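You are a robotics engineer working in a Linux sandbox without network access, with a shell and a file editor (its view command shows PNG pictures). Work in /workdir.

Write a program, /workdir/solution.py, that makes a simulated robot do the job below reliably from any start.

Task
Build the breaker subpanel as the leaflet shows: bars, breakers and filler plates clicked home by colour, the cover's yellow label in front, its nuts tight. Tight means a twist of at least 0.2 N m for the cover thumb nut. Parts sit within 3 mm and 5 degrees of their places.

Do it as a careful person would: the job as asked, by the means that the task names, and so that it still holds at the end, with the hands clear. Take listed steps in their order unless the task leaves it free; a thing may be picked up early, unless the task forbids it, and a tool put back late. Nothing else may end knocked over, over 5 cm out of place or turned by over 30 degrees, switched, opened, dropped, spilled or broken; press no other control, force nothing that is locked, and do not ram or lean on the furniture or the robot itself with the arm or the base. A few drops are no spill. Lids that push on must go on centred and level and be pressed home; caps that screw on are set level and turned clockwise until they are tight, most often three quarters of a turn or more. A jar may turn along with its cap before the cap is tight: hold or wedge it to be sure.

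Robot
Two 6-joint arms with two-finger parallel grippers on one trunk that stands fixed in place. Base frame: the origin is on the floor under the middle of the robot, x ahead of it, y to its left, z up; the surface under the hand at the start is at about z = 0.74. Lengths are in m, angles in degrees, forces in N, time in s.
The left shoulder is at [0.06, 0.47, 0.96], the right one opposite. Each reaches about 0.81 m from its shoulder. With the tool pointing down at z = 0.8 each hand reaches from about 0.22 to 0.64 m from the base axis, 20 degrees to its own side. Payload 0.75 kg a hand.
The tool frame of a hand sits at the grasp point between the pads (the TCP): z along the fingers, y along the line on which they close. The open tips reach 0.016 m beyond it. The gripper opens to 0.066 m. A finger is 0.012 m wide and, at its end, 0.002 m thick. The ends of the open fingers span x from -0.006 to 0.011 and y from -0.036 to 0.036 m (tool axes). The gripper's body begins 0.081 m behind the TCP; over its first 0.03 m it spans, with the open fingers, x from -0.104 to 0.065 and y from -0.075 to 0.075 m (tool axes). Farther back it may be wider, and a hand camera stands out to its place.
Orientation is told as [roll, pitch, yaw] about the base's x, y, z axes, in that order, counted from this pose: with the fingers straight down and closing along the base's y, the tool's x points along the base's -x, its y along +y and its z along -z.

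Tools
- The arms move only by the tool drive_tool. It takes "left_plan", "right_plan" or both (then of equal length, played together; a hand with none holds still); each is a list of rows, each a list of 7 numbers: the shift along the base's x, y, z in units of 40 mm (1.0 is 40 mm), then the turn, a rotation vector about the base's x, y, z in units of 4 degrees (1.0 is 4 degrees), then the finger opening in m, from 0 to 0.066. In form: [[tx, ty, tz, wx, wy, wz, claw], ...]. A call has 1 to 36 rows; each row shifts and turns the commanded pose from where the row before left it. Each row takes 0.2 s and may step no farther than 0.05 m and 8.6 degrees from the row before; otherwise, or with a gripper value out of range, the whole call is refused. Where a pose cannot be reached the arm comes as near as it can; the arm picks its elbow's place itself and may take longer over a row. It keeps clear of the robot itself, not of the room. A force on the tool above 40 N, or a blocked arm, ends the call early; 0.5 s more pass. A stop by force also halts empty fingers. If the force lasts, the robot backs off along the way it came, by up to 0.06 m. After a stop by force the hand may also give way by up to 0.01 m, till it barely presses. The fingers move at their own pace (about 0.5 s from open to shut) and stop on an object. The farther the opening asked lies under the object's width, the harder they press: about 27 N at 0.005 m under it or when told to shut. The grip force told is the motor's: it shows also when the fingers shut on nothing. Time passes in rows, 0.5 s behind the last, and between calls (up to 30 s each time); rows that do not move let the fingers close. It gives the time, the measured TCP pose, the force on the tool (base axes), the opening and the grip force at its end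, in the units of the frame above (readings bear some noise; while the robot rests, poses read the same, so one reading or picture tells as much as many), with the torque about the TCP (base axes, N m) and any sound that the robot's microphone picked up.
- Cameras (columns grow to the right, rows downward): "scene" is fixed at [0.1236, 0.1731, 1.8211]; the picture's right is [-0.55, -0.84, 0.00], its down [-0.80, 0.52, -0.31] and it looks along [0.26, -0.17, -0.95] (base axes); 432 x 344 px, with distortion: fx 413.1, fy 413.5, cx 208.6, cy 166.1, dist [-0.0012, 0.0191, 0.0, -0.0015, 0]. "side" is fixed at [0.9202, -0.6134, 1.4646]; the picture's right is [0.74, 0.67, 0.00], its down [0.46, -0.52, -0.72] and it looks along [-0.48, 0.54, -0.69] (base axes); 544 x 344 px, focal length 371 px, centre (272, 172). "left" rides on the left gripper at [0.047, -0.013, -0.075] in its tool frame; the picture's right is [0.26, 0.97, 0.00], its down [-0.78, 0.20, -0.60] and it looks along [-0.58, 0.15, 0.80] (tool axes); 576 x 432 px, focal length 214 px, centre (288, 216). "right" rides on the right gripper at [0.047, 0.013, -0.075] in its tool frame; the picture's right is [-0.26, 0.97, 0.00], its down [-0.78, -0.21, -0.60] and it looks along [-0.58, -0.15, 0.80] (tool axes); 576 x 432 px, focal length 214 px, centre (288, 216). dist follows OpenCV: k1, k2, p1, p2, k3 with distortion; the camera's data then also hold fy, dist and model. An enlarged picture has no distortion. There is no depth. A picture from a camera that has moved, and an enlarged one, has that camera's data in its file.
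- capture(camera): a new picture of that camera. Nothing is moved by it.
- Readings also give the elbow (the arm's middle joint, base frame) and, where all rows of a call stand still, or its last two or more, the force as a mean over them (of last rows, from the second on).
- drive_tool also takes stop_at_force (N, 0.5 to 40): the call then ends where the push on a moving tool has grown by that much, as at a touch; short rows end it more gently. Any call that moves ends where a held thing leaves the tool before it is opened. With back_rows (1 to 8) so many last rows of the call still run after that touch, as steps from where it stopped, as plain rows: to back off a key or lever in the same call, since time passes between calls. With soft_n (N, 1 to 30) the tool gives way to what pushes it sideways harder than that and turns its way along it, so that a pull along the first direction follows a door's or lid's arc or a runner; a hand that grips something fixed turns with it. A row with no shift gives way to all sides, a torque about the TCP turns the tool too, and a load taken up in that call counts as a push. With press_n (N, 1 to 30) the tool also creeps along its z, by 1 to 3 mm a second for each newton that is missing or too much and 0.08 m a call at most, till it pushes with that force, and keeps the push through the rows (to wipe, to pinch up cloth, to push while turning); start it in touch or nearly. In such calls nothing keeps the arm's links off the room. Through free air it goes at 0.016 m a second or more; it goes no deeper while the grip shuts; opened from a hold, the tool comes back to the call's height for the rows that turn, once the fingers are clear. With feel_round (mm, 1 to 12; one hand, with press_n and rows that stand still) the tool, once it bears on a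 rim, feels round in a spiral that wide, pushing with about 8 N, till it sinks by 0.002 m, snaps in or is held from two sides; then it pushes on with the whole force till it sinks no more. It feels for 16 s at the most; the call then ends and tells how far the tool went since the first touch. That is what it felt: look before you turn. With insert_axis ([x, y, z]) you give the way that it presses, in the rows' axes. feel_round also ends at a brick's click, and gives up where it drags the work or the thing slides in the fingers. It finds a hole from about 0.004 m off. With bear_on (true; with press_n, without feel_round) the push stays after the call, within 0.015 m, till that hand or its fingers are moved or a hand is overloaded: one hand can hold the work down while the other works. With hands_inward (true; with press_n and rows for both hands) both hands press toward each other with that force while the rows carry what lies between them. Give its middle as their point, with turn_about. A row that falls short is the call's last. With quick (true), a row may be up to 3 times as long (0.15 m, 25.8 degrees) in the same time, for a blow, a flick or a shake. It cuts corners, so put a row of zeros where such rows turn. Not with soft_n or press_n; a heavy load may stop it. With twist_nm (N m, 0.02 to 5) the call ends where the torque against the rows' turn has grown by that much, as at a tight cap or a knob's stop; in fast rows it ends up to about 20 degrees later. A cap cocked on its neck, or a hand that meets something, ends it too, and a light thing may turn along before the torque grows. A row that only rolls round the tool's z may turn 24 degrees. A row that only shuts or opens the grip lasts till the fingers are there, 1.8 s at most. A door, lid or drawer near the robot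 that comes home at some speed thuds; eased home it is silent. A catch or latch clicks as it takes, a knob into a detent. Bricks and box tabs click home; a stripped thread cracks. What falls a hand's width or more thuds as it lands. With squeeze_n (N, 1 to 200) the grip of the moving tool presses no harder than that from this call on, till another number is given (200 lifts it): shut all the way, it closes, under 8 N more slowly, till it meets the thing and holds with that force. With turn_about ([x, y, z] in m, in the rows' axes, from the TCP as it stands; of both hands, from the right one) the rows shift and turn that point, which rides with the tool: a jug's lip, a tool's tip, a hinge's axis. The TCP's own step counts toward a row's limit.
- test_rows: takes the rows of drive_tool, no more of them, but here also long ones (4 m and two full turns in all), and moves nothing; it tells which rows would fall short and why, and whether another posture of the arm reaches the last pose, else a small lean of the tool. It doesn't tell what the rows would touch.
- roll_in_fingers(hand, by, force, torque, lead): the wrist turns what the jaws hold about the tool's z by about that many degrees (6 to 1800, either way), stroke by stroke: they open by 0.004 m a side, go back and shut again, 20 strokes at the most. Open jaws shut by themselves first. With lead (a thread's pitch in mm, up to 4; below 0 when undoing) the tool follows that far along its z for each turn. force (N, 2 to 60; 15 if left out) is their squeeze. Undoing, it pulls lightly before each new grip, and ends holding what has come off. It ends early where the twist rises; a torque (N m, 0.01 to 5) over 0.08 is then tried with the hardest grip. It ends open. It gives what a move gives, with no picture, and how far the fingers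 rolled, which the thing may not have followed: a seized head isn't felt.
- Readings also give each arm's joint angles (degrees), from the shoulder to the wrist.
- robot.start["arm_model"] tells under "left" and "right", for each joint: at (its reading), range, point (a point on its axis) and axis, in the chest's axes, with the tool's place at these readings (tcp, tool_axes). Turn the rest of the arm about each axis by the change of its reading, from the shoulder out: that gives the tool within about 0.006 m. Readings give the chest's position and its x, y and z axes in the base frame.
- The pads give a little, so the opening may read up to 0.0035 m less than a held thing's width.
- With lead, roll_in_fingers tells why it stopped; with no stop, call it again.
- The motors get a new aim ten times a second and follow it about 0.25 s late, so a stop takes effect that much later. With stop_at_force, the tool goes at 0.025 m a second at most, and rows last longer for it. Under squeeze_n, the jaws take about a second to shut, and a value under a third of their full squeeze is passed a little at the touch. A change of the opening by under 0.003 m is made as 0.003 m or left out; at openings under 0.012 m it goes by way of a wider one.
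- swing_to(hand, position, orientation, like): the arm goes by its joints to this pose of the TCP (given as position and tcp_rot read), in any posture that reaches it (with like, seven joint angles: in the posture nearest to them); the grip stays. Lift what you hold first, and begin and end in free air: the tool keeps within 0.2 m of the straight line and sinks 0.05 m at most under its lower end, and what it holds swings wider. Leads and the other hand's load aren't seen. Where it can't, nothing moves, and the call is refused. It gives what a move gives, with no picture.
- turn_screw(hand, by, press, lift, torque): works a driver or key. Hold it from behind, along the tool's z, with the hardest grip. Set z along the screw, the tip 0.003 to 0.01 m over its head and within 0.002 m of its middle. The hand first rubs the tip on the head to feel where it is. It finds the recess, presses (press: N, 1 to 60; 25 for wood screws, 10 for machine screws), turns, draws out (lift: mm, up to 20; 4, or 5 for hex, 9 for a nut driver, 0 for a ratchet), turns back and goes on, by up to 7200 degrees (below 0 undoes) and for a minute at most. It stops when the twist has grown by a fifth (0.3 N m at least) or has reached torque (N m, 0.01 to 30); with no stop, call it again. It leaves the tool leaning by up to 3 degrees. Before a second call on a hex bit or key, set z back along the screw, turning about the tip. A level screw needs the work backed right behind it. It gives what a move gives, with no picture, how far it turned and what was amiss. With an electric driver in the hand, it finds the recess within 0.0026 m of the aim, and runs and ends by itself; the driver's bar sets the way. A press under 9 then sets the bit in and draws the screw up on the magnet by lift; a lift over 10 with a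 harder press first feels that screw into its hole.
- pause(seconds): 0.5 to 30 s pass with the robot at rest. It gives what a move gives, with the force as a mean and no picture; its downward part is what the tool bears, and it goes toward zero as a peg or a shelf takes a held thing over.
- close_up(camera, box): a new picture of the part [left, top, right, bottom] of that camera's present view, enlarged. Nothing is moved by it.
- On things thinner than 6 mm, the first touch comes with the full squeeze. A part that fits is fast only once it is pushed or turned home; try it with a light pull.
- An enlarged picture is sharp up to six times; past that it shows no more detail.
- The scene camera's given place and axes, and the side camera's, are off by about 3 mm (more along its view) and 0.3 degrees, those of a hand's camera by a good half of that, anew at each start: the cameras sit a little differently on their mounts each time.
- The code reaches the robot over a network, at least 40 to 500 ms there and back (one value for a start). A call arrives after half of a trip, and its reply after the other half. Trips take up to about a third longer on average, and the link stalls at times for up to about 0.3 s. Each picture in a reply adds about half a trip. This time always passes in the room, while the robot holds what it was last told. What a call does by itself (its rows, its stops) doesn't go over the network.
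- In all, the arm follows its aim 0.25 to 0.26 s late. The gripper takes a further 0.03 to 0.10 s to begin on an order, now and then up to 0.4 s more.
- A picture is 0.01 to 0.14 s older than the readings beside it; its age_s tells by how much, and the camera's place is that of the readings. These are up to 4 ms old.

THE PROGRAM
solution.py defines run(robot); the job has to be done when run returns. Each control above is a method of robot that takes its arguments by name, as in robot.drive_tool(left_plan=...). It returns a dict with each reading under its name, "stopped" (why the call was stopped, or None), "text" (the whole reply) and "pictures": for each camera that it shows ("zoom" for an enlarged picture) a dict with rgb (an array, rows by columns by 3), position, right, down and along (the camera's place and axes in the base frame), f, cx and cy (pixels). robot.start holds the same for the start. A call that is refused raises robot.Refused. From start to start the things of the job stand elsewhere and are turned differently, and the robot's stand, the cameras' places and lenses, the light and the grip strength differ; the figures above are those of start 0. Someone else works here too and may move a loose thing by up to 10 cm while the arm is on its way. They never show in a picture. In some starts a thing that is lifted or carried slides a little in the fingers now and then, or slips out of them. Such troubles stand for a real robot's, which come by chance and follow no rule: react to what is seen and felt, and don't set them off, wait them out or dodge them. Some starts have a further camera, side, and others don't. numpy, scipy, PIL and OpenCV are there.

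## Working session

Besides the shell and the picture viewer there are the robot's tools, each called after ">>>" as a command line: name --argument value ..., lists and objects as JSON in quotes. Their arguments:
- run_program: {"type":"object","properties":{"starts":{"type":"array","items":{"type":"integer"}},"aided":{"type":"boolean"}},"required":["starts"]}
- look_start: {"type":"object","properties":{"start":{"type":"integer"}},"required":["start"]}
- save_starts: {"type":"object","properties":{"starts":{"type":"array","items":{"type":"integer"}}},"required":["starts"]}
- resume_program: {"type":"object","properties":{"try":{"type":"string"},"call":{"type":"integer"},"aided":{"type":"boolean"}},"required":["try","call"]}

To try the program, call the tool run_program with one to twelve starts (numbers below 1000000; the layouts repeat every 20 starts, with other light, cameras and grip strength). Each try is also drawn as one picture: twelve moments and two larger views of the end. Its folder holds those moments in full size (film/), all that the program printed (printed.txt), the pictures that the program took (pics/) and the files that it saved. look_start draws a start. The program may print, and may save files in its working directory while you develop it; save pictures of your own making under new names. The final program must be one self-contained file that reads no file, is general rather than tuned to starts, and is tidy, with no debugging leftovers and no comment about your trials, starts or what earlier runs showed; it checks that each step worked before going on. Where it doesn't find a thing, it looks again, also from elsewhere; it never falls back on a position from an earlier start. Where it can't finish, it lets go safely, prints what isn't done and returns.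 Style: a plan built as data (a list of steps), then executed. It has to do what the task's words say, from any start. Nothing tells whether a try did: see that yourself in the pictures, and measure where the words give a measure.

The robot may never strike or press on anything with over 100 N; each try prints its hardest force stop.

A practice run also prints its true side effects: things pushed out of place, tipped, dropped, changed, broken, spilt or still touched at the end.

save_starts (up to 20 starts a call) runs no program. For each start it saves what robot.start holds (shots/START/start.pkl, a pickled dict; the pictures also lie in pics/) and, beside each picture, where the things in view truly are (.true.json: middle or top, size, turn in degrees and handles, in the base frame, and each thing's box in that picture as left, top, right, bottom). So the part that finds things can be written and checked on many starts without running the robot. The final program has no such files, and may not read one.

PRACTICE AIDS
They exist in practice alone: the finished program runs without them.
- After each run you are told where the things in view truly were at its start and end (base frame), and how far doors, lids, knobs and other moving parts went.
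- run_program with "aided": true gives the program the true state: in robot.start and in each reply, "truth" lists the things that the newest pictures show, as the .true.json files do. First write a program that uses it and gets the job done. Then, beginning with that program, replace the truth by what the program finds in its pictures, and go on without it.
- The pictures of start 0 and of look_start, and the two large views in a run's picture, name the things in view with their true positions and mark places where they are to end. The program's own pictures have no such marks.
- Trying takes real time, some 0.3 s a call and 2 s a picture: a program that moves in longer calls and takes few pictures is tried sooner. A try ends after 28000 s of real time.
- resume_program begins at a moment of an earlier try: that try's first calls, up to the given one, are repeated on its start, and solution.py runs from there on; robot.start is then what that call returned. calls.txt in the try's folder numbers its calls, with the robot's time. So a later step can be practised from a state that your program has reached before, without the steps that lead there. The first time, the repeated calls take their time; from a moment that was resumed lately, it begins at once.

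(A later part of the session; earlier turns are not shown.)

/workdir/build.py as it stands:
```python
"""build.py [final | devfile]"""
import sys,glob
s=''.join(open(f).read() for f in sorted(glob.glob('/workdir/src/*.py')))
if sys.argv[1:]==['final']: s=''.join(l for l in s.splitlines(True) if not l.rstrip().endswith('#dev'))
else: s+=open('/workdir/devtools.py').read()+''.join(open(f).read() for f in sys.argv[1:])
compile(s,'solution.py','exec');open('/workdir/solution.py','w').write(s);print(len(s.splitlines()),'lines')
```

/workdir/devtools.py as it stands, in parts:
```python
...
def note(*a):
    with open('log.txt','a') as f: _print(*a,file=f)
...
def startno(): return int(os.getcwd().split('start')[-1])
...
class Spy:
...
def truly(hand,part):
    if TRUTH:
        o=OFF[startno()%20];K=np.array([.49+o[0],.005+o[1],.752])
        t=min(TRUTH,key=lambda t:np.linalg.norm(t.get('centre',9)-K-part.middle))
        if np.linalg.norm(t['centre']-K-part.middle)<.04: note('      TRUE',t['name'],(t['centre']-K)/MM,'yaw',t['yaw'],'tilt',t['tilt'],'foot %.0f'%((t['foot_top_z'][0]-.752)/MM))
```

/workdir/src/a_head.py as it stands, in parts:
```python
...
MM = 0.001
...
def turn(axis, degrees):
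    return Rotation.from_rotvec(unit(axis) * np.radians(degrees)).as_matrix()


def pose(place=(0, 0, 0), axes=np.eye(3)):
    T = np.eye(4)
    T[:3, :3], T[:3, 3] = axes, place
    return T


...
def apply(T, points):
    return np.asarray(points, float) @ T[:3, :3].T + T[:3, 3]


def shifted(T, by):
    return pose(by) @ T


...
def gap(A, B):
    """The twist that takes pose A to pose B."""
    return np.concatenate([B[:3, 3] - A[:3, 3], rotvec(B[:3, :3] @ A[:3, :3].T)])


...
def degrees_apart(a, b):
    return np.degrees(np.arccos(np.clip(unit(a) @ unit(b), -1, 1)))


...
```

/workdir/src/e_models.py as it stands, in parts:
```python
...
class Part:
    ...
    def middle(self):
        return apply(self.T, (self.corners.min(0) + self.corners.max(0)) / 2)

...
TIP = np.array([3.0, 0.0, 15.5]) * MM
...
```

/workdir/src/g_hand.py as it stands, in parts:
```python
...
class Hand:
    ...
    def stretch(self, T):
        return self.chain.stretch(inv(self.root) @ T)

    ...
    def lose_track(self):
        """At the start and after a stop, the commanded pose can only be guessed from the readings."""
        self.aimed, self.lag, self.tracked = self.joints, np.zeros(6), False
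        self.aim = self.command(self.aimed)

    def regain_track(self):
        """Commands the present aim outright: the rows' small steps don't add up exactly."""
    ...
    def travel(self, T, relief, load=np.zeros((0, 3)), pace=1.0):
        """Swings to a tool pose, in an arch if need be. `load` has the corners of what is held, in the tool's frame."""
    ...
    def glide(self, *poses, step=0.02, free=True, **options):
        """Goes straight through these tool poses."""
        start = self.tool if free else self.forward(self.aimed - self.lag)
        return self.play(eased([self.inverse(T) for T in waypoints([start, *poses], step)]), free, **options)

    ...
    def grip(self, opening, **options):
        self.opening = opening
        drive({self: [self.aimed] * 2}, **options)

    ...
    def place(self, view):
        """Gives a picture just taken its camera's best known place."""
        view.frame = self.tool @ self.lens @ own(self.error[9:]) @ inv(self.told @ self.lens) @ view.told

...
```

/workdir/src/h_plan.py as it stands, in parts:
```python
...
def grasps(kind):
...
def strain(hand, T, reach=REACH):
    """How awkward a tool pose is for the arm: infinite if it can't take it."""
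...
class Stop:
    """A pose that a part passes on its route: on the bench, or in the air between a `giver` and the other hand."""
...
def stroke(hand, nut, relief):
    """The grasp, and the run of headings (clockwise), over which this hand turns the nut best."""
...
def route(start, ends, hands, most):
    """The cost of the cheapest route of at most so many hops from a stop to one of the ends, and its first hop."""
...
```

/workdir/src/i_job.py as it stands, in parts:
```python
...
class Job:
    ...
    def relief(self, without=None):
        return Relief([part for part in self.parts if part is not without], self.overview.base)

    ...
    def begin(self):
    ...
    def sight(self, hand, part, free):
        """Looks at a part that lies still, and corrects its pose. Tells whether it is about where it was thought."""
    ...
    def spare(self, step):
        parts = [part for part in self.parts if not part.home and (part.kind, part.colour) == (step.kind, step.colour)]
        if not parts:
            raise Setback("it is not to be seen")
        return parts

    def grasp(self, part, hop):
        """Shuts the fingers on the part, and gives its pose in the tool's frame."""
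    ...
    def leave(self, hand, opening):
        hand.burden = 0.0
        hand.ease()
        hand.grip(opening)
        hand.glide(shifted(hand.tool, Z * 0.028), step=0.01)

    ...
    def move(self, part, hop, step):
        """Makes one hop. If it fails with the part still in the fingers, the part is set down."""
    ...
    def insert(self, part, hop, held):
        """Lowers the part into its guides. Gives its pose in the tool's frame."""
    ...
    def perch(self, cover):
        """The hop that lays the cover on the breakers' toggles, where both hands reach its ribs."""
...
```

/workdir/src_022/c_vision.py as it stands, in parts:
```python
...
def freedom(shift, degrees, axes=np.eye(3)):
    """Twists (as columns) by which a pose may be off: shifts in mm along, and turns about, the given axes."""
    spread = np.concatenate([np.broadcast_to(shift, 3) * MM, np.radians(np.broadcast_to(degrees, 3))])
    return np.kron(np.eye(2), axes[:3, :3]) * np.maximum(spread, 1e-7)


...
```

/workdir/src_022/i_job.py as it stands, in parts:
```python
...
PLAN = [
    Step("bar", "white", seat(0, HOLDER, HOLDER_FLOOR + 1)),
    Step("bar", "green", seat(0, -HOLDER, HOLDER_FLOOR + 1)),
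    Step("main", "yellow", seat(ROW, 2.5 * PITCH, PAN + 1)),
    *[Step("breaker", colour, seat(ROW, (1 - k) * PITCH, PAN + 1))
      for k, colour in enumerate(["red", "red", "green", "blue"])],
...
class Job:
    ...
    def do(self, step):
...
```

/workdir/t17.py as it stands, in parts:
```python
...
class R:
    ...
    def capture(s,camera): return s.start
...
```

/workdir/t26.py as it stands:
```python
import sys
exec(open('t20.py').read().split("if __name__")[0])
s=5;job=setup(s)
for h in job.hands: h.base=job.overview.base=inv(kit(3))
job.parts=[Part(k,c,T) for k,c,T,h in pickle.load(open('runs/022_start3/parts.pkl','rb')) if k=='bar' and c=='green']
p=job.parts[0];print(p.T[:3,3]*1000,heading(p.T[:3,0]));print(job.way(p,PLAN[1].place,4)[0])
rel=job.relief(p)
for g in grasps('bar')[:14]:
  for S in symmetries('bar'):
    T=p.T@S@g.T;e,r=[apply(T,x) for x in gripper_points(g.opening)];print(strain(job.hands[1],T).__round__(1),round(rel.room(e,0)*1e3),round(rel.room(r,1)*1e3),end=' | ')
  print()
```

```bash
cd /workdir; sed -i 's/^p=job.parts\[0\];/p=job.parts[0];p.T=shifted(p.T,(-.012,-.004,0));/; s/\[:14\]/[2:7]/' t26.py; python3 t26.py
cat > dev3.py <<'E'
def trueyaw(job,hand,part):
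    hand.robot.capture(camera='scene');hand.robot.capture(camera=hand.side);truly(hand,part)
def tighten(self,hand,part,goal):
    s=startno();grasp,yaws=stroke(hand,part,self.relief(part));far=goal[0,3]>0
    note("stroke",yaws[0],yaws[-1],degrees_apart(grasp.T[:3,2],-Z))
    poses=[pose([*goal[:2,3],goal[2,3]+5*MM],turn(Z,yaw))@grasp.T for yaw in yaws]
    hand.opening=grasp.width+9
    hand.travel(shifted(poses[0],Z*0.028),self.relief())
    off=lambda T:(apply(hand.tool,TIP)-apply(T,TIP))/MM
    rd=lambda:('w %.1f'%hand.width,'M',hand.reading[hand.side+'_wrist_torque'],'G',hand.reading[hand.side+'_grip_force'],hand.sounds,hand.reading['clock'])
    if s==20 and far:
        up=[shifted(T,Z*.028) for T in poses]
        for k in range(6):
            hand.glide(*up[1:],free=False);hand.glide(*up[-2::-1],free=False);note('free cycle',off(up[0]))
        hand.regain_track()
    hand.glide(poses[0])
    def roll(**k):
        r=hand.robot.roll_in_fingers(hand=hand.side,**k);hand.reading=r;note('ROLL',k,r['text'][:700].replace('\n',' | '));hand.lose_track();trueyaw(self,hand,part)
    def one(twist,turned,step=None):
        path=[shifted(T,-Z*min(turned/360*0.8,4.5)*MM) for T in poses]
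        a=off(path[0]);hand.regain_track();b=off(path[0]);hand.grip(0);g=rd();q0=hand.tool
        ok=hand.glide(*path[1:],free=False,twist_nm=twist)
        i=min(range(len(path)),key=lambda i:np.linalg.norm(gap(path[i],hand.tool)[3:]))
        note('turned %.0f tw %.2f ok %d i %d/%d'%(turned,twist,ok,i,len(path)-1),a,b,off(path[i]),g[2],*rd())
        hand.grip(grasp.width+9)
        if not ok: hand.aimed=hand.joints
        hand.glide(*path[i::-1],free=False) if i else hand.glide(path[0])
        return ok,i*7.5
    turned=0
    if s==40 and not far:
        for k in range(3):
            roll(by=900,lead=0.8,torque=0.2,force=25)
        hand.opening=grasp.width+9;hand.glide(shifted(hand.tool,Z*.028));hand.travel(shifted(poses[0],Z*0.028),self.relief());hand.glide(shifted(poses[0],-Z*4.5*MM));turned=2100
    else:
        first={0:.2,1:.2,20:.1,3:.12,40:.15}[s];stops=0
        while turned<2700 and stops<2:
            ok,by=one(first,turned);turned+=by;stops=0 if ok else stops+1
            if turned>1700 or not ok: trueyaw(self,hand,part)
    for tw in (.15,.2,.2,.25,.3,.4):
        one(tw,turned);trueyaw(self,hand,part)
    path=[shifted(T,-Z*4.5*MM) for T in poses];hand.regain_track();hand.grip(0)
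    for k in range(1,13):
        T=pose([*goal[:2,3],goal[2,3]+.5*MM],turn(Z,yaws[0]-2*k))@grasp.T;hand.glide(T,free=False);note('slow',2*k,np.degrees(gap(T,hand.tool)[3:]),*rd())
    hand.grip(grasp.width+9);trueyaw(self,hand,part)
    if not far and abs(grasp.T[2,2])>.99:
        roll(by=120,lead=0.8,torque=0.3,force=25)
        hand.opening=grasp.width+9
    hand.glide(shifted(hand.tool,Z*.03))
    part.T=goal;self.sight(hand,part,freedom([.5,.5,1.5],[1,1,0]));part.home=True
Job.tighten=tighten
def lay(self,part,hop,held):
    held=self.insert(part,hop,held);self.leave(hop.hand,hop.grasp.release);part.T=hop.end;part.home=True;truly(hop.hand,part)
Job.lay=lay
def run(robot):
    s=startno();job=Job(Spy(robot))
    try:
        job.begin()
        if s in (0,1,3,20,40):
            step=PLAN[13];part=job.spare(step)[0];rel=job.relief(part)
            hop=route(Stop(part,part.T,rel),[Stop(part,step.place,rel)],job.hands,1)[1]
            if hop is None:
                g=job.perch(part);hop=g._replace(end=step.place,stop=Stop(part,step.place,rel))
                note('forced',hop.hand.stretch(step.place@hop.grasp.T))
                hop=hop._replace(grasp=min(grasps('cover'),key=lambda g:strain(hop.hand,step.place@g.T,.602)+strain(hop.hand,part.T@g.T)))
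            job.move(part,hop,step)
            job.parts=[p for p in job.parts if p.kind!='nut' or p.middle[1]>-.24];job.wanted.remove(('nut','silver'));job.wanted.remove(('nut','silver'))
            job.do(PLAN[14]);job.do(PLAN[16])
        else:
            for step in PLAN[:2]: job.do(step)
    except Exception: note(traceback.format_exc())
E
python3 build.py dev3.py
```

```text
[-140.3  -96.1    0.0] 88.78980264462463
27.548441038126946
3.7 7 -10 | 1.4 7 -6 | 
0.2 9 -2 | 1.0 9 3 | 
0.1 10 2 | 0.9 10 2 | 
0.2 9 3 | 1.1 9 -2 | 
0.7 8 -2 | 2.1 8 -6 | 
1839 lines
```

>>> run_program --starts '[0,20,40,3,1,5,7,6,18]' --aided true

```text
start 0: the program ran to its end; ended at 829 s after 381 calls; force stops 0; side effects: none; picture: runs/023_start0/film.png
truly, at the start (base frame, m): panel cover middle [0.485, -0.315, 0.773], turned -90.0 degrees; twenty amp breaker middle [0.448, 0.25, 0.786], turned -90.0 degrees; twenty amp breaker middle [0.56, 0.31, 0.786], turned -90.0 degrees; thirty amp breaker middle [0.336, 0.37, 0.786], turned -90.0 degrees; fifteen amp breaker middle [0.56, 0.19, 0.786], turned -90.0 degrees; fifteen amp breaker middle [0.56, 0.37, 0.786], turned -90.0 degrees; twenty amp breaker middle [0.345, 0.318, 0.764], turned 35.0 degrees; fifteen amp breaker middle [0.448, 0.31, 0.786], turned -90.0 degrees; thirty amp breaker middle [0.56, 0.25, 0.786], turned -90.0 degrees; twenty amp breaker middle [0.448, 0.37, 0.786], turned -90.0 degrees; fifteen amp breaker middle [0.448, 0.19, 0.786], turned -90.0 degrees; main breaker middle [0.328, 0.214, 0.778], turned 38.0 degrees; neutral bar middle [0.32, 0.105, 0.76], turned 0.0 degrees; ground bar middle [0.326, -0.021, 0.758], turned 27.0 degrees; cover thumb nut middle [0.317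, -0.155, 0.759], turned -90.0 degrees; cover thumb nut middle [0.317, -0.213, 0.759], turned -90.0 degrees
truly, at the end (base frame, m): panel cover middle [0.49, 0.002, 0.815], turned -90.0 degrees; twenty amp breaker middle [0.448, 0.249, 0.786], turned -90.0 degrees; twenty amp breaker middle [0.56, 0.309, 0.786], turned -90.0 degrees; thirty amp breaker middle [0.336, 0.369, 0.786], turned -90.0 degrees; fifteen amp breaker middle [0.56, 0.189, 0.786], turned -90.0 degrees; fifteen amp breaker middle [0.56, 0.369, 0.786], turned -90.0 degrees; twenty amp breaker middle [0.345, 0.317, 0.764], turned 41.0 degrees; fifteen amp breaker middle [0.448, 0.309, 0.786], turned -90.0 degrees; thirty amp breaker middle [0.56, 0.249, 0.786], turned -90.0 degrees; twenty amp breaker middle [0.448, 0.369, 0.786], turned -90.0 degrees; fifteen amp breaker middle [0.448, 0.189, 0.786], turned -90.0 degrees; main breaker middle [0.328, 0.213, 0.778], turned 44.0 degrees; neutral bar middle [0.32, 0.105, 0.76], turned 0.0 degrees; ground bar middle [0.326, -0.021, 0.758], turned 35.0 degrees; cover thumb nut middle [0.579, -0.13, 0.815], turned -111.0 degrees; cover thumb nut middle [0.401, -0.13, 0.815], turned -105.0 degrees

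start 20: the program ran to its end; ended at 717 s after 398 calls; force stops 0; side effects: none; picture: runs/023_start20/film.png
truly, at the start (base frame, m): panel cover middle [0.485, -0.315, 0.773], turned -90.0 degrees; twenty amp breaker middle [0.448, 0.25, 0.786], turned -90.0 degrees; twenty amp breaker middle [0.56, 0.31, 0.786], turned -90.0 degrees; thirty amp breaker middle [0.336, 0.37, 0.786], turned -90.0 degrees; fifteen amp breaker middle [0.56, 0.19, 0.786], turned -90.0 degrees; fifteen amp breaker middle [0.56, 0.37, 0.786], turned -90.0 degrees; twenty amp breaker middle [0.345, 0.318, 0.764], turned 35.0 degrees; fifteen amp breaker middle [0.448, 0.31, 0.786], turned -90.0 degrees; thirty amp breaker middle [0.56, 0.25, 0.786], turned -90.0 degrees; twenty amp breaker middle [0.448, 0.37, 0.786], turned -90.0 degrees; fifteen amp breaker middle [0.448, 0.19, 0.786], turned -90.0 degrees; main breaker middle [0.328, 0.214, 0.778], turned 38.0 degrees; neutral bar middle [0.32, 0.105, 0.76], turned 0.0 degrees; ground bar middle [0.326, -0.021, 0.758], turned 27.0 degrees; cover thumb nut middle [0.317, -0.155, 0.759], turned -90.0 degrees; cover thumb nut middle [0.317, -0.213, 0.759], turned -90.0 degrees
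truly, at the end (base frame, m): panel cover middle [0.489, 0.003, 0.815], turned -90.0 degrees; twenty amp breaker middle [0.447, 0.249, 0.786], turned -90.0 degrees; twenty amp breaker middle [0.559, 0.308, 0.786], turned -90.0 degrees; thirty amp breaker middle [0.335, 0.369, 0.786], turned -90.0 degrees; fifteen amp breaker middle [0.559, 0.188, 0.786], turned -90.0 degrees; fifteen amp breaker middle [0.559, 0.368, 0.786], turned -90.0 degrees; twenty amp breaker middle [0.345, 0.317, 0.764], turned 43.0 degrees; fifteen amp breaker middle [0.447, 0.309, 0.786], turned -90.0 degrees; thirty amp breaker middle [0.559, 0.248, 0.786], turned -90.0 degrees; twenty amp breaker middle [0.447, 0.369, 0.786], turned -90.0 degrees; fifteen amp breaker middle [0.447, 0.189, 0.786], turned -90.0 degrees; main breaker middle [0.327, 0.213, 0.778], turned 45.0 degrees; neutral bar middle [0.319, 0.104, 0.76], turned 0.0 degrees; ground bar middle [0.324, -0.022, 0.758], turned 37.0 degrees; cover thumb nut middle [0.333, -0.174, 0.759], turned 158.0 degrees; cover thumb nut middle [0.4, -0.13, 0.815], turned -114.0 degrees
silver nut: it has slipped out; looking again
silver nut: it is not where it was; looking again
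silver nut: it is not where it was; looking again
silver nut: it is not where it was; looking again
silver nut: it is not where it was; looking again
silver nut: it is not where it was; looking again
silver nut: it is not where it was; looking again
silver nut: it is not where it was; looking again
silver nut: it is not where it was; looking again
silver nut: it is not where it was; looking again
silver nut: it is not where it was; looking again
silver nut: it is not where it was; looking again

start 40: the program ran to its end; ended at 813 s after 328 calls; force stops 0; side effects: none; picture: runs/023_start40/film.png
truly, at the start (base frame, m): panel cover middle [0.485, -0.315, 0.773], turned -90.0 degrees; twenty amp breaker middle [0.448, 0.25, 0.786], turned -90.0 degrees; twenty amp breaker middle [0.56, 0.31, 0.786], turned -90.0 degrees; thirty amp breaker middle [0.336, 0.37, 0.786], turned -90.0 degrees; fifteen amp breaker middle [0.56, 0.19, 0.786], turned -90.0 degrees; fifteen amp breaker middle [0.56, 0.37, 0.786], turned -90.0 degrees; twenty amp breaker middle [0.345, 0.318, 0.764], turned 35.0 degrees; fifteen amp breaker middle [0.448, 0.31, 0.786], turned -90.0 degrees; thirty amp breaker middle [0.56, 0.25, 0.786], turned -90.0 degrees; twenty amp breaker middle [0.448, 0.37, 0.786], turned -90.0 degrees; fifteen amp breaker middle [0.448, 0.19, 0.786], turned -90.0 degrees; main breaker middle [0.328, 0.214, 0.778], turned 38.0 degrees; neutral bar middle [0.32, 0.105, 0.76], turned 0.0 degrees; ground bar middle [0.326, -0.021, 0.758], turned 27.0 degrees; cover thumb nut middle [0.317, -0.155, 0.759], turned -90.0 degrees; cover thumb nut middle [0.317, -0.213, 0.759], turned -90.0 degrees
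truly, at the end (base frame, m): panel cover middle [0.489, 0.004, 0.815], turned -90.0 degrees; twenty amp breaker middle [0.448, 0.25, 0.786], turned -90.0 degrees; twenty amp breaker middle [0.56, 0.31, 0.786], turned -90.0 degrees; thirty amp breaker middle [0.336, 0.37, 0.786], turned -90.0 degrees; fifteen amp breaker middle [0.56, 0.19, 0.786], turned -90.0 degrees; fifteen amp breaker middle [0.56, 0.37, 0.786], turned -90.0 degrees; twenty amp breaker middle [0.345, 0.318, 0.764], turned 42.0 degrees; fifteen amp breaker middle [0.448, 0.31, 0.786], turned -90.0 degrees; thirty amp breaker middle [0.56, 0.25, 0.786], turned -90.0 degrees; twenty amp breaker middle [0.448, 0.37, 0.786], turned -90.0 degrees; fifteen amp breaker middle [0.448, 0.19, 0.786], turned -90.0 degrees; main breaker middle [0.328, 0.214, 0.778], turned 44.0 degrees; neutral bar middle [0.32, 0.105, 0.76], turned 0.0 degrees; ground bar middle [0.326, -0.021, 0.758], turned 35.0 degrees; cover thumb nut middle [0.578, -0.13, 0.815], turned -115.0 degrees; cover thumb nut middle [0.4, -0.129, 0.815], turned -110.0 degrees

start 3: the program ran to its end; ended at 1056 s after 454 calls; force stops 1, the hardest at 43 N; side effects: none; picture: runs/023_start3/film.png
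truly, at the start (base frame, m): panel cover middle [0.535, -0.315, 0.773], turned -90.0 degrees; twenty amp breaker middle [0.498, 0.25, 0.786], turned -90.0 degrees; twenty amp breaker middle [0.61, 0.31, 0.786], turned -90.0 degrees; thirty amp breaker middle [0.386, 0.37, 0.786], turned -90.0 degrees; fifteen amp breaker middle [0.61, 0.19, 0.786], turned -90.0 degrees; fifteen amp breaker middle [0.61, 0.37, 0.786], turned -90.0 degrees; twenty amp breaker middle [0.386, 0.31, 0.786], turned -90.0 degrees; fifteen amp breaker middle [0.498, 0.31, 0.786], turned -90.0 degrees; thirty amp breaker middle [0.61, 0.25, 0.786], turned -90.0 degrees; twenty amp breaker middle [0.498, 0.37, 0.786], turned -90.0 degrees; fifteen amp breaker middle [0.498, 0.19, 0.786], turned -90.0 degrees; main breaker middle [0.386, 0.232, 0.786], turned -90.0 degrees; neutral bar middle [0.37, 0.105, 0.76], turned 0.0 degrees; ground bar middle [0.37, -0.04, 0.76], turned 0.0 degrees; cover thumb nut middle [0.367, -0.155, 0.759], turned -90.0 degrees; cover thumb nut middle [0.367, -0.213, 0.759], turned -90.0 degrees
truly, at the end (base frame, m): panel cover middle [0.555, 0.017, 0.815], turned -89.0 degrees; twenty amp breaker middle [0.507, 0.261, 0.786], turned -89.0 degrees; twenty amp breaker middle [0.618, 0.323, 0.786], turned -89.0 degrees; thirty amp breaker middle [0.393, 0.38, 0.786], turned -89.0 degrees; fifteen amp breaker middle [0.62, 0.203, 0.786], turned -89.0 degrees; fifteen amp breaker middle [0.617, 0.383, 0.786], turned -89.0 degrees; twenty amp breaker middle [0.394, 0.32, 0.786], turned -89.0 degrees; fifteen amp breaker middle [0.506, 0.321, 0.786], turned -89.0 degrees; thirty amp breaker middle [0.619, 0.263, 0.786], turned -89.0 degrees; twenty amp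 breaker middle [0.505, 0.381, 0.786], turned -89.0 degrees; fifteen amp breaker middle [0.508, 0.201, 0.786], turned -89.0 degrees; main breaker middle [0.396, 0.242, 0.786], turned -89.0 degrees; neutral bar middle [0.381, 0.114, 0.76], turned 1.0 degrees; ground bar middle [0.383, -0.031, 0.76], turned 1.0 degrees; cover thumb nut middle [0.467, -0.117, 0.815], turned 130.0 degrees; cover thumb nut middle [0.632, -0.171, 0.759], turned -60.0 degrees
silver nut: it is not where it was; looking again

start 1: the program ran to its end; ended at 73 s after 37 calls; force stops 0; side effects: none; picture: runs/023_start1/film.png
truly, at the start (base frame, m): panel cover middle [0.585, -0.315, 0.773], turned -90.0 degrees; twenty amp breaker middle [0.548, 0.25, 0.786], turned -90.0 degrees; twenty amp breaker middle [0.66, 0.31, 0.786], turned -90.0 degrees; thirty amp breaker middle [0.436, 0.37, 0.786], turned -90.0 degrees; fifteen amp breaker middle [0.66, 0.19, 0.786], turned -90.0 degrees; fifteen amp breaker middle [0.66, 0.37, 0.786], turned -90.0 degrees; twenty amp breaker middle [0.429, 0.308, 0.764], turned 19.0 degrees; fifteen amp breaker middle [0.548, 0.31, 0.786], turned -90.0 degrees; thirty amp breaker middle [0.66, 0.25, 0.786], turned -90.0 degrees; twenty amp breaker middle [0.548, 0.37, 0.786], turned -90.0 degrees; fifteen amp breaker middle [0.548, 0.19, 0.786], turned -90.0 degrees; main breaker middle [0.436, 0.232, 0.786], turned -90.0 degrees; neutral bar middle [0.437, 0.1, 0.758], turned 27.0 degrees; ground bar middle [0.42, -0.04, 0.76], turned 0.0 degrees; cover thumb nut middle [0.417, -0.155, 0.759], turned -90.0 degrees; cover thumb nut middle [0.417, -0.213, 0.759], turned -90.0 degrees
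truly, at the end (base frame, m): panel cover middle [0.585, -0.315, 0.773], turned -90.0 degrees; twenty amp breaker middle [0.548, 0.25, 0.786], turned -90.0 degrees; twenty amp breaker middle [0.66, 0.31, 0.786], turned -90.0 degrees; thirty amp breaker middle [0.436, 0.37, 0.786], turned -90.0 degrees; fifteen amp breaker middle [0.66, 0.19, 0.786], turned -90.0 degrees; fifteen amp breaker middle [0.66, 0.37, 0.786], turned -90.0 degrees; twenty amp breaker middle [0.429, 0.308, 0.764], turned 13.0 degrees; fifteen amp breaker middle [0.548, 0.31, 0.786], turned -90.0 degrees; thirty amp breaker middle [0.66, 0.25, 0.786], turned -90.0 degrees; twenty amp breaker middle [0.548, 0.37, 0.786], turned -90.0 degrees; fifteen amp breaker middle [0.548, 0.19, 0.786], turned -90.0 degrees; main breaker middle [0.436, 0.232, 0.786], turned -90.0 degrees; neutral bar middle [0.437, 0.1, 0.758], turned 21.0 degrees; ground bar middle [0.42, -0.04, 0.76], turned 0.0 degrees; cover thumb nut middle [0.417, -0.155, 0.759], turned -90.0 degrees; cover thumb nut middle [0.417, -0.213, 0.759], turned -90.0 degrees

start 5: the program ran to its end; ended at 271 s after 128 calls; force stops 0; side effects: none; picture: runs/023_start5/film.png
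truly, at the start (base frame, m): panel cover middle [0.535, -0.365, 0.773], turned -90.0 degrees; twenty amp breaker middle [0.498, 0.2, 0.786], turned -90.0 degrees; twenty amp breaker middle [0.61, 0.26, 0.786], turned -90.0 degrees; thirty amp breaker middle [0.368, 0.329, 0.764], turned 78.0 degrees; fifteen amp breaker middle [0.61, 0.14, 0.786], turned -90.0 degrees; fifteen amp breaker middle [0.61, 0.32, 0.786], turned -90.0 degrees; twenty amp breaker middle [0.386, 0.26, 0.786], turned -90.0 degrees; fifteen amp breaker middle [0.498, 0.26, 0.786], turned -90.0 degrees; thirty amp breaker middle [0.61, 0.2, 0.786], turned -90.0 degrees; twenty amp breaker middle [0.498, 0.32, 0.786], turned -90.0 degrees; fifteen amp breaker middle [0.498, 0.14, 0.786], turned -90.0 degrees; main breaker middle [0.37, 0.191, 0.778], turned 38.0 degrees; neutral bar middle [0.354, 0.054, 0.758], turned 145.0 degrees; ground bar middle [0.385, -0.081, 0.758], turned 29.0 degrees; cover thumb nut middle [0.367, -0.205, 0.759], turned -90.0 degrees; cover thumb nut middle [0.367, -0.263, 0.759], turned -90.0 degrees
truly, at the end (base frame, m): panel cover middle [0.535, -0.365, 0.773], turned -90.0 degrees; twenty amp breaker middle [0.498, 0.2, 0.786], turned -90.0 degrees; twenty amp breaker middle [0.61, 0.26, 0.786], turned -90.0 degrees; thirty amp breaker middle [0.368, 0.329, 0.764], turned 72.0 degrees; fifteen amp breaker middle [0.61, 0.14, 0.786], turned -90.0 degrees; fifteen amp breaker middle [0.61, 0.32, 0.786], turned -90.0 degrees; twenty amp breaker middle [0.386, 0.26, 0.786], turned -90.0 degrees; fifteen amp breaker middle [0.498, 0.26, 0.786], turned -90.0 degrees; thirty amp breaker middle [0.61, 0.2, 0.786], turned -90.0 degrees; twenty amp breaker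 middle [0.498, 0.32, 0.786], turned -90.0 degrees; fifteen amp breaker middle [0.498, 0.14, 0.786], turned -90.0 degrees; main breaker middle [0.37, 0.191, 0.778], turned 32.0 degrees; neutral bar middle [0.54, 0.076, 0.786], turned -89.0 degrees; ground bar middle [0.54, -0.166, 0.786], turned 90.0 degrees; cover thumb nut middle [0.367, -0.205, 0.759], turned -90.0 degrees; cover thumb nut middle [0.367, -0.263, 0.759], turned -90.0 degrees

start 7: the program ran to its end; ended at 298 s after 142 calls; force stops 0; side effects: none; picture: runs/023_start7/film.png
truly, at the start (base frame, m): panel cover middle [0.535, -0.265, 0.773], turned -90.0 degrees; twenty amp breaker middle [0.498, 0.3, 0.786], turned -90.0 degrees; twenty amp breaker middle [0.61, 0.36, 0.786], turned -90.0 degrees; thirty amp breaker middle [0.386, 0.42, 0.786], turned -90.0 degrees; fifteen amp breaker middle [0.61, 0.24, 0.786], turned -90.0 degrees; fifteen amp breaker middle [0.61, 0.42, 0.786], turned -90.0 degrees; twenty amp breaker middle [0.386, 0.36, 0.786], turned -90.0 degrees; fifteen amp breaker middle [0.498, 0.36, 0.786], turned -90.0 degrees; thirty amp breaker middle [0.61, 0.3, 0.786], turned -90.0 degrees; twenty amp breaker middle [0.498, 0.42, 0.786], turned -90.0 degrees; fifteen amp breaker middle [0.498, 0.24, 0.786], turned -90.0 degrees; main breaker middle [0.386, 0.282, 0.786], turned -90.0 degrees; neutral bar middle [0.359, 0.187, 0.758], turned 57.0 degrees; ground bar middle [0.356, 0.082, 0.758], turned -177.0 degrees; cover thumb nut middle [0.367, -0.105, 0.759], turned -90.0 degrees; cover thumb nut middle [0.353, -0.157, 0.759], turned 53.0 degrees
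truly, at the end (base frame, m): panel cover middle [0.535, -0.265, 0.773], turned -90.0 degrees; twenty amp breaker middle [0.498, 0.3, 0.786], turned -90.0 degrees; twenty amp breaker middle [0.61, 0.36, 0.786], turned -90.0 degrees; thirty amp breaker middle [0.386, 0.42, 0.786], turned -90.0 degrees; fifteen amp breaker middle [0.61, 0.24, 0.786], turned -90.0 degrees; fifteen amp breaker middle [0.61, 0.42, 0.786], turned -90.0 degrees; twenty amp breaker middle [0.386, 0.36, 0.786], turned -90.0 degrees; fifteen amp breaker middle [0.498, 0.36, 0.786], turned -90.0 degrees; thirty amp breaker middle [0.61, 0.3, 0.786], turned -90.0 degrees; twenty amp breaker middle [0.498, 0.42, 0.786], turned -90.0 degrees; fifteen amp breaker middle [0.498, 0.24, 0.786], turned -90.0 degrees; main breaker middle [0.386, 0.282, 0.786], turned -90.0 degrees; neutral bar middle [0.54, 0.176, 0.786], turned -90.0 degrees; ground bar middle [0.54, -0.066, 0.786], turned 90.0 degrees; cover thumb nut middle [0.367, -0.105, 0.759], turned -90.0 degrees; cover thumb nut middle [0.353, -0.157, 0.759], turned 53.0 degrees

start 6: the program ran to its end; ended at 182 s after 98 calls; force stops 0; side effects: none; picture: runs/023_start6/film.png
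truly, at the start (base frame, m): panel cover middle [0.485, -0.315, 0.773], turned -90.0 degrees; twenty amp breaker middle [0.448, 0.25, 0.786], turned -90.0 degrees; twenty amp breaker middle [0.56, 0.31, 0.786], turned -90.0 degrees; thirty amp breaker middle [0.336, 0.37, 0.786], turned -90.0 degrees; fifteen amp breaker middle [0.56, 0.19, 0.786], turned -90.0 degrees; fifteen amp breaker middle [0.556, 0.381, 0.764], turned 75.0 degrees; twenty amp breaker middle [0.336, 0.31, 0.786], turned -90.0 degrees; fifteen amp breaker middle [0.448, 0.31, 0.786], turned -90.0 degrees; thirty amp breaker middle [0.56, 0.25, 0.786], turned -90.0 degrees; twenty amp breaker middle [0.448, 0.37, 0.786], turned -90.0 degrees; fifteen amp breaker middle [0.448, 0.19, 0.786], turned -90.0 degrees; main breaker middle [0.336, 0.232, 0.786], turned -90.0 degrees; neutral bar middle [0.32, 0.105, 0.76], turned 0.0 degrees; ground bar middle [0.317, -0.016, 0.758], turned 85.0 degrees; cover thumb nut middle [0.303, -0.142, 0.759], turned -8.0 degrees; cover thumb nut middle [0.3, -0.208, 0.759], turned -99.0 degrees
truly, at the end (base frame, m): panel cover middle [0.485, -0.315, 0.773], turned -90.0 degrees; twenty amp breaker middle [0.448, 0.25, 0.786], turned -90.0 degrees; twenty amp breaker middle [0.56, 0.31, 0.786], turned -90.0 degrees; thirty amp breaker middle [0.336, 0.37, 0.786], turned -90.0 degrees; fifteen amp breaker middle [0.56, 0.19, 0.786], turned -90.0 degrees; fifteen amp breaker middle [0.556, 0.381, 0.764], turned 70.0 degrees; twenty amp breaker middle [0.336, 0.31, 0.786], turned -90.0 degrees; fifteen amp breaker middle [0.448, 0.31, 0.786], turned -90.0 degrees; thirty amp breaker middle [0.56, 0.25, 0.786], turned -90.0 degrees; twenty amp breaker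 middle [0.448, 0.37, 0.786], turned -90.0 degrees; fifteen amp breaker middle [0.448, 0.19, 0.786], turned -90.0 degrees; main breaker middle [0.336, 0.232, 0.786], turned -90.0 degrees; neutral bar middle [0.49, 0.126, 0.786], turned 90.0 degrees; ground bar middle [0.49, -0.116, 0.786], turned 90.0 degrees; cover thumb nut middle [0.303, -0.142, 0.759], turned -8.0 degrees; cover thumb nut middle [0.3, -0.208, 0.759], turned -99.0 degrees

start 18: the program ran to its end; ended at 281 s after 172 calls; force stops 0; side effects: none; picture: runs/023_start18/film.png
truly, at the start (base frame, m): panel cover middle [0.485, -0.365, 0.773], turned -90.0 degrees; twenty amp breaker middle [0.448, 0.2, 0.786], turned -90.0 degrees; twenty amp breaker middle [0.56, 0.26, 0.786], turned -90.0 degrees; thirty amp breaker middle [0.336, 0.32, 0.786], turned -90.0 degrees; fifteen amp breaker middle [0.56, 0.14, 0.786], turned -90.0 degrees; fifteen amp breaker middle [0.568, 0.307, 0.764], turned 23.0 degrees; twenty amp breaker middle [0.348, 0.271, 0.786], turned -72.0 degrees; fifteen amp breaker middle [0.448, 0.26, 0.786], turned -90.0 degrees; thirty amp breaker middle [0.56, 0.2, 0.786], turned -90.0 degrees; twenty amp breaker middle [0.448, 0.32, 0.786], turned -90.0 degrees; fifteen amp breaker middle [0.448, 0.14, 0.786], turned -90.0 degrees; main breaker middle [0.323, 0.193, 0.778], turned 14.0 degrees; neutral bar middle [0.324, 0.082, 0.758], turned 27.0 degrees; ground bar middle [0.32, -0.09, 0.76], turned 0.0 degrees; cover thumb nut middle [0.334, -0.214, 0.759], turned -3.0 degrees; cover thumb nut middle [0.317, -0.263, 0.759], turned -90.0 degrees
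truly, at the end (base frame, m): panel cover middle [0.485, -0.365, 0.773], turned -90.0 degrees; twenty amp breaker middle [0.448, 0.2, 0.786], turned -90.0 degrees; twenty amp breaker middle [0.56, 0.26, 0.786], turned -90.0 degrees; thirty amp breaker middle [0.336, 0.32, 0.786], turned -90.0 degrees; fifteen amp breaker middle [0.56, 0.14, 0.786], turned -90.0 degrees; fifteen amp breaker middle [0.568, 0.307, 0.764], turned 16.0 degrees; twenty amp breaker middle [0.348, 0.271, 0.786], turned -72.0 degrees; fifteen amp breaker middle [0.448, 0.26, 0.786], turned -90.0 degrees; thirty amp breaker middle [0.56, 0.2, 0.786], turned -90.0 degrees; twenty amp breaker middle [0.448, 0.32, 0.786], turned -90.0 degrees; fifteen amp breaker middle [0.448, 0.14, 0.786], turned -90.0 degrees; main breaker middle [0.323, 0.193, 0.778], turned 11.0 degrees; neutral bar middle [0.49, 0.076, 0.786], turned 90.0 degrees; ground bar middle [0.49, -0.166, 0.786], turned -90.0 degrees; cover thumb nut middle [0.334, -0.214, 0.759], turned -3.0 degrees; cover thumb nut middle [0.317, -0.263, 0.759], turned -90.0 degrees
white bar: it does not click home; looking again
```

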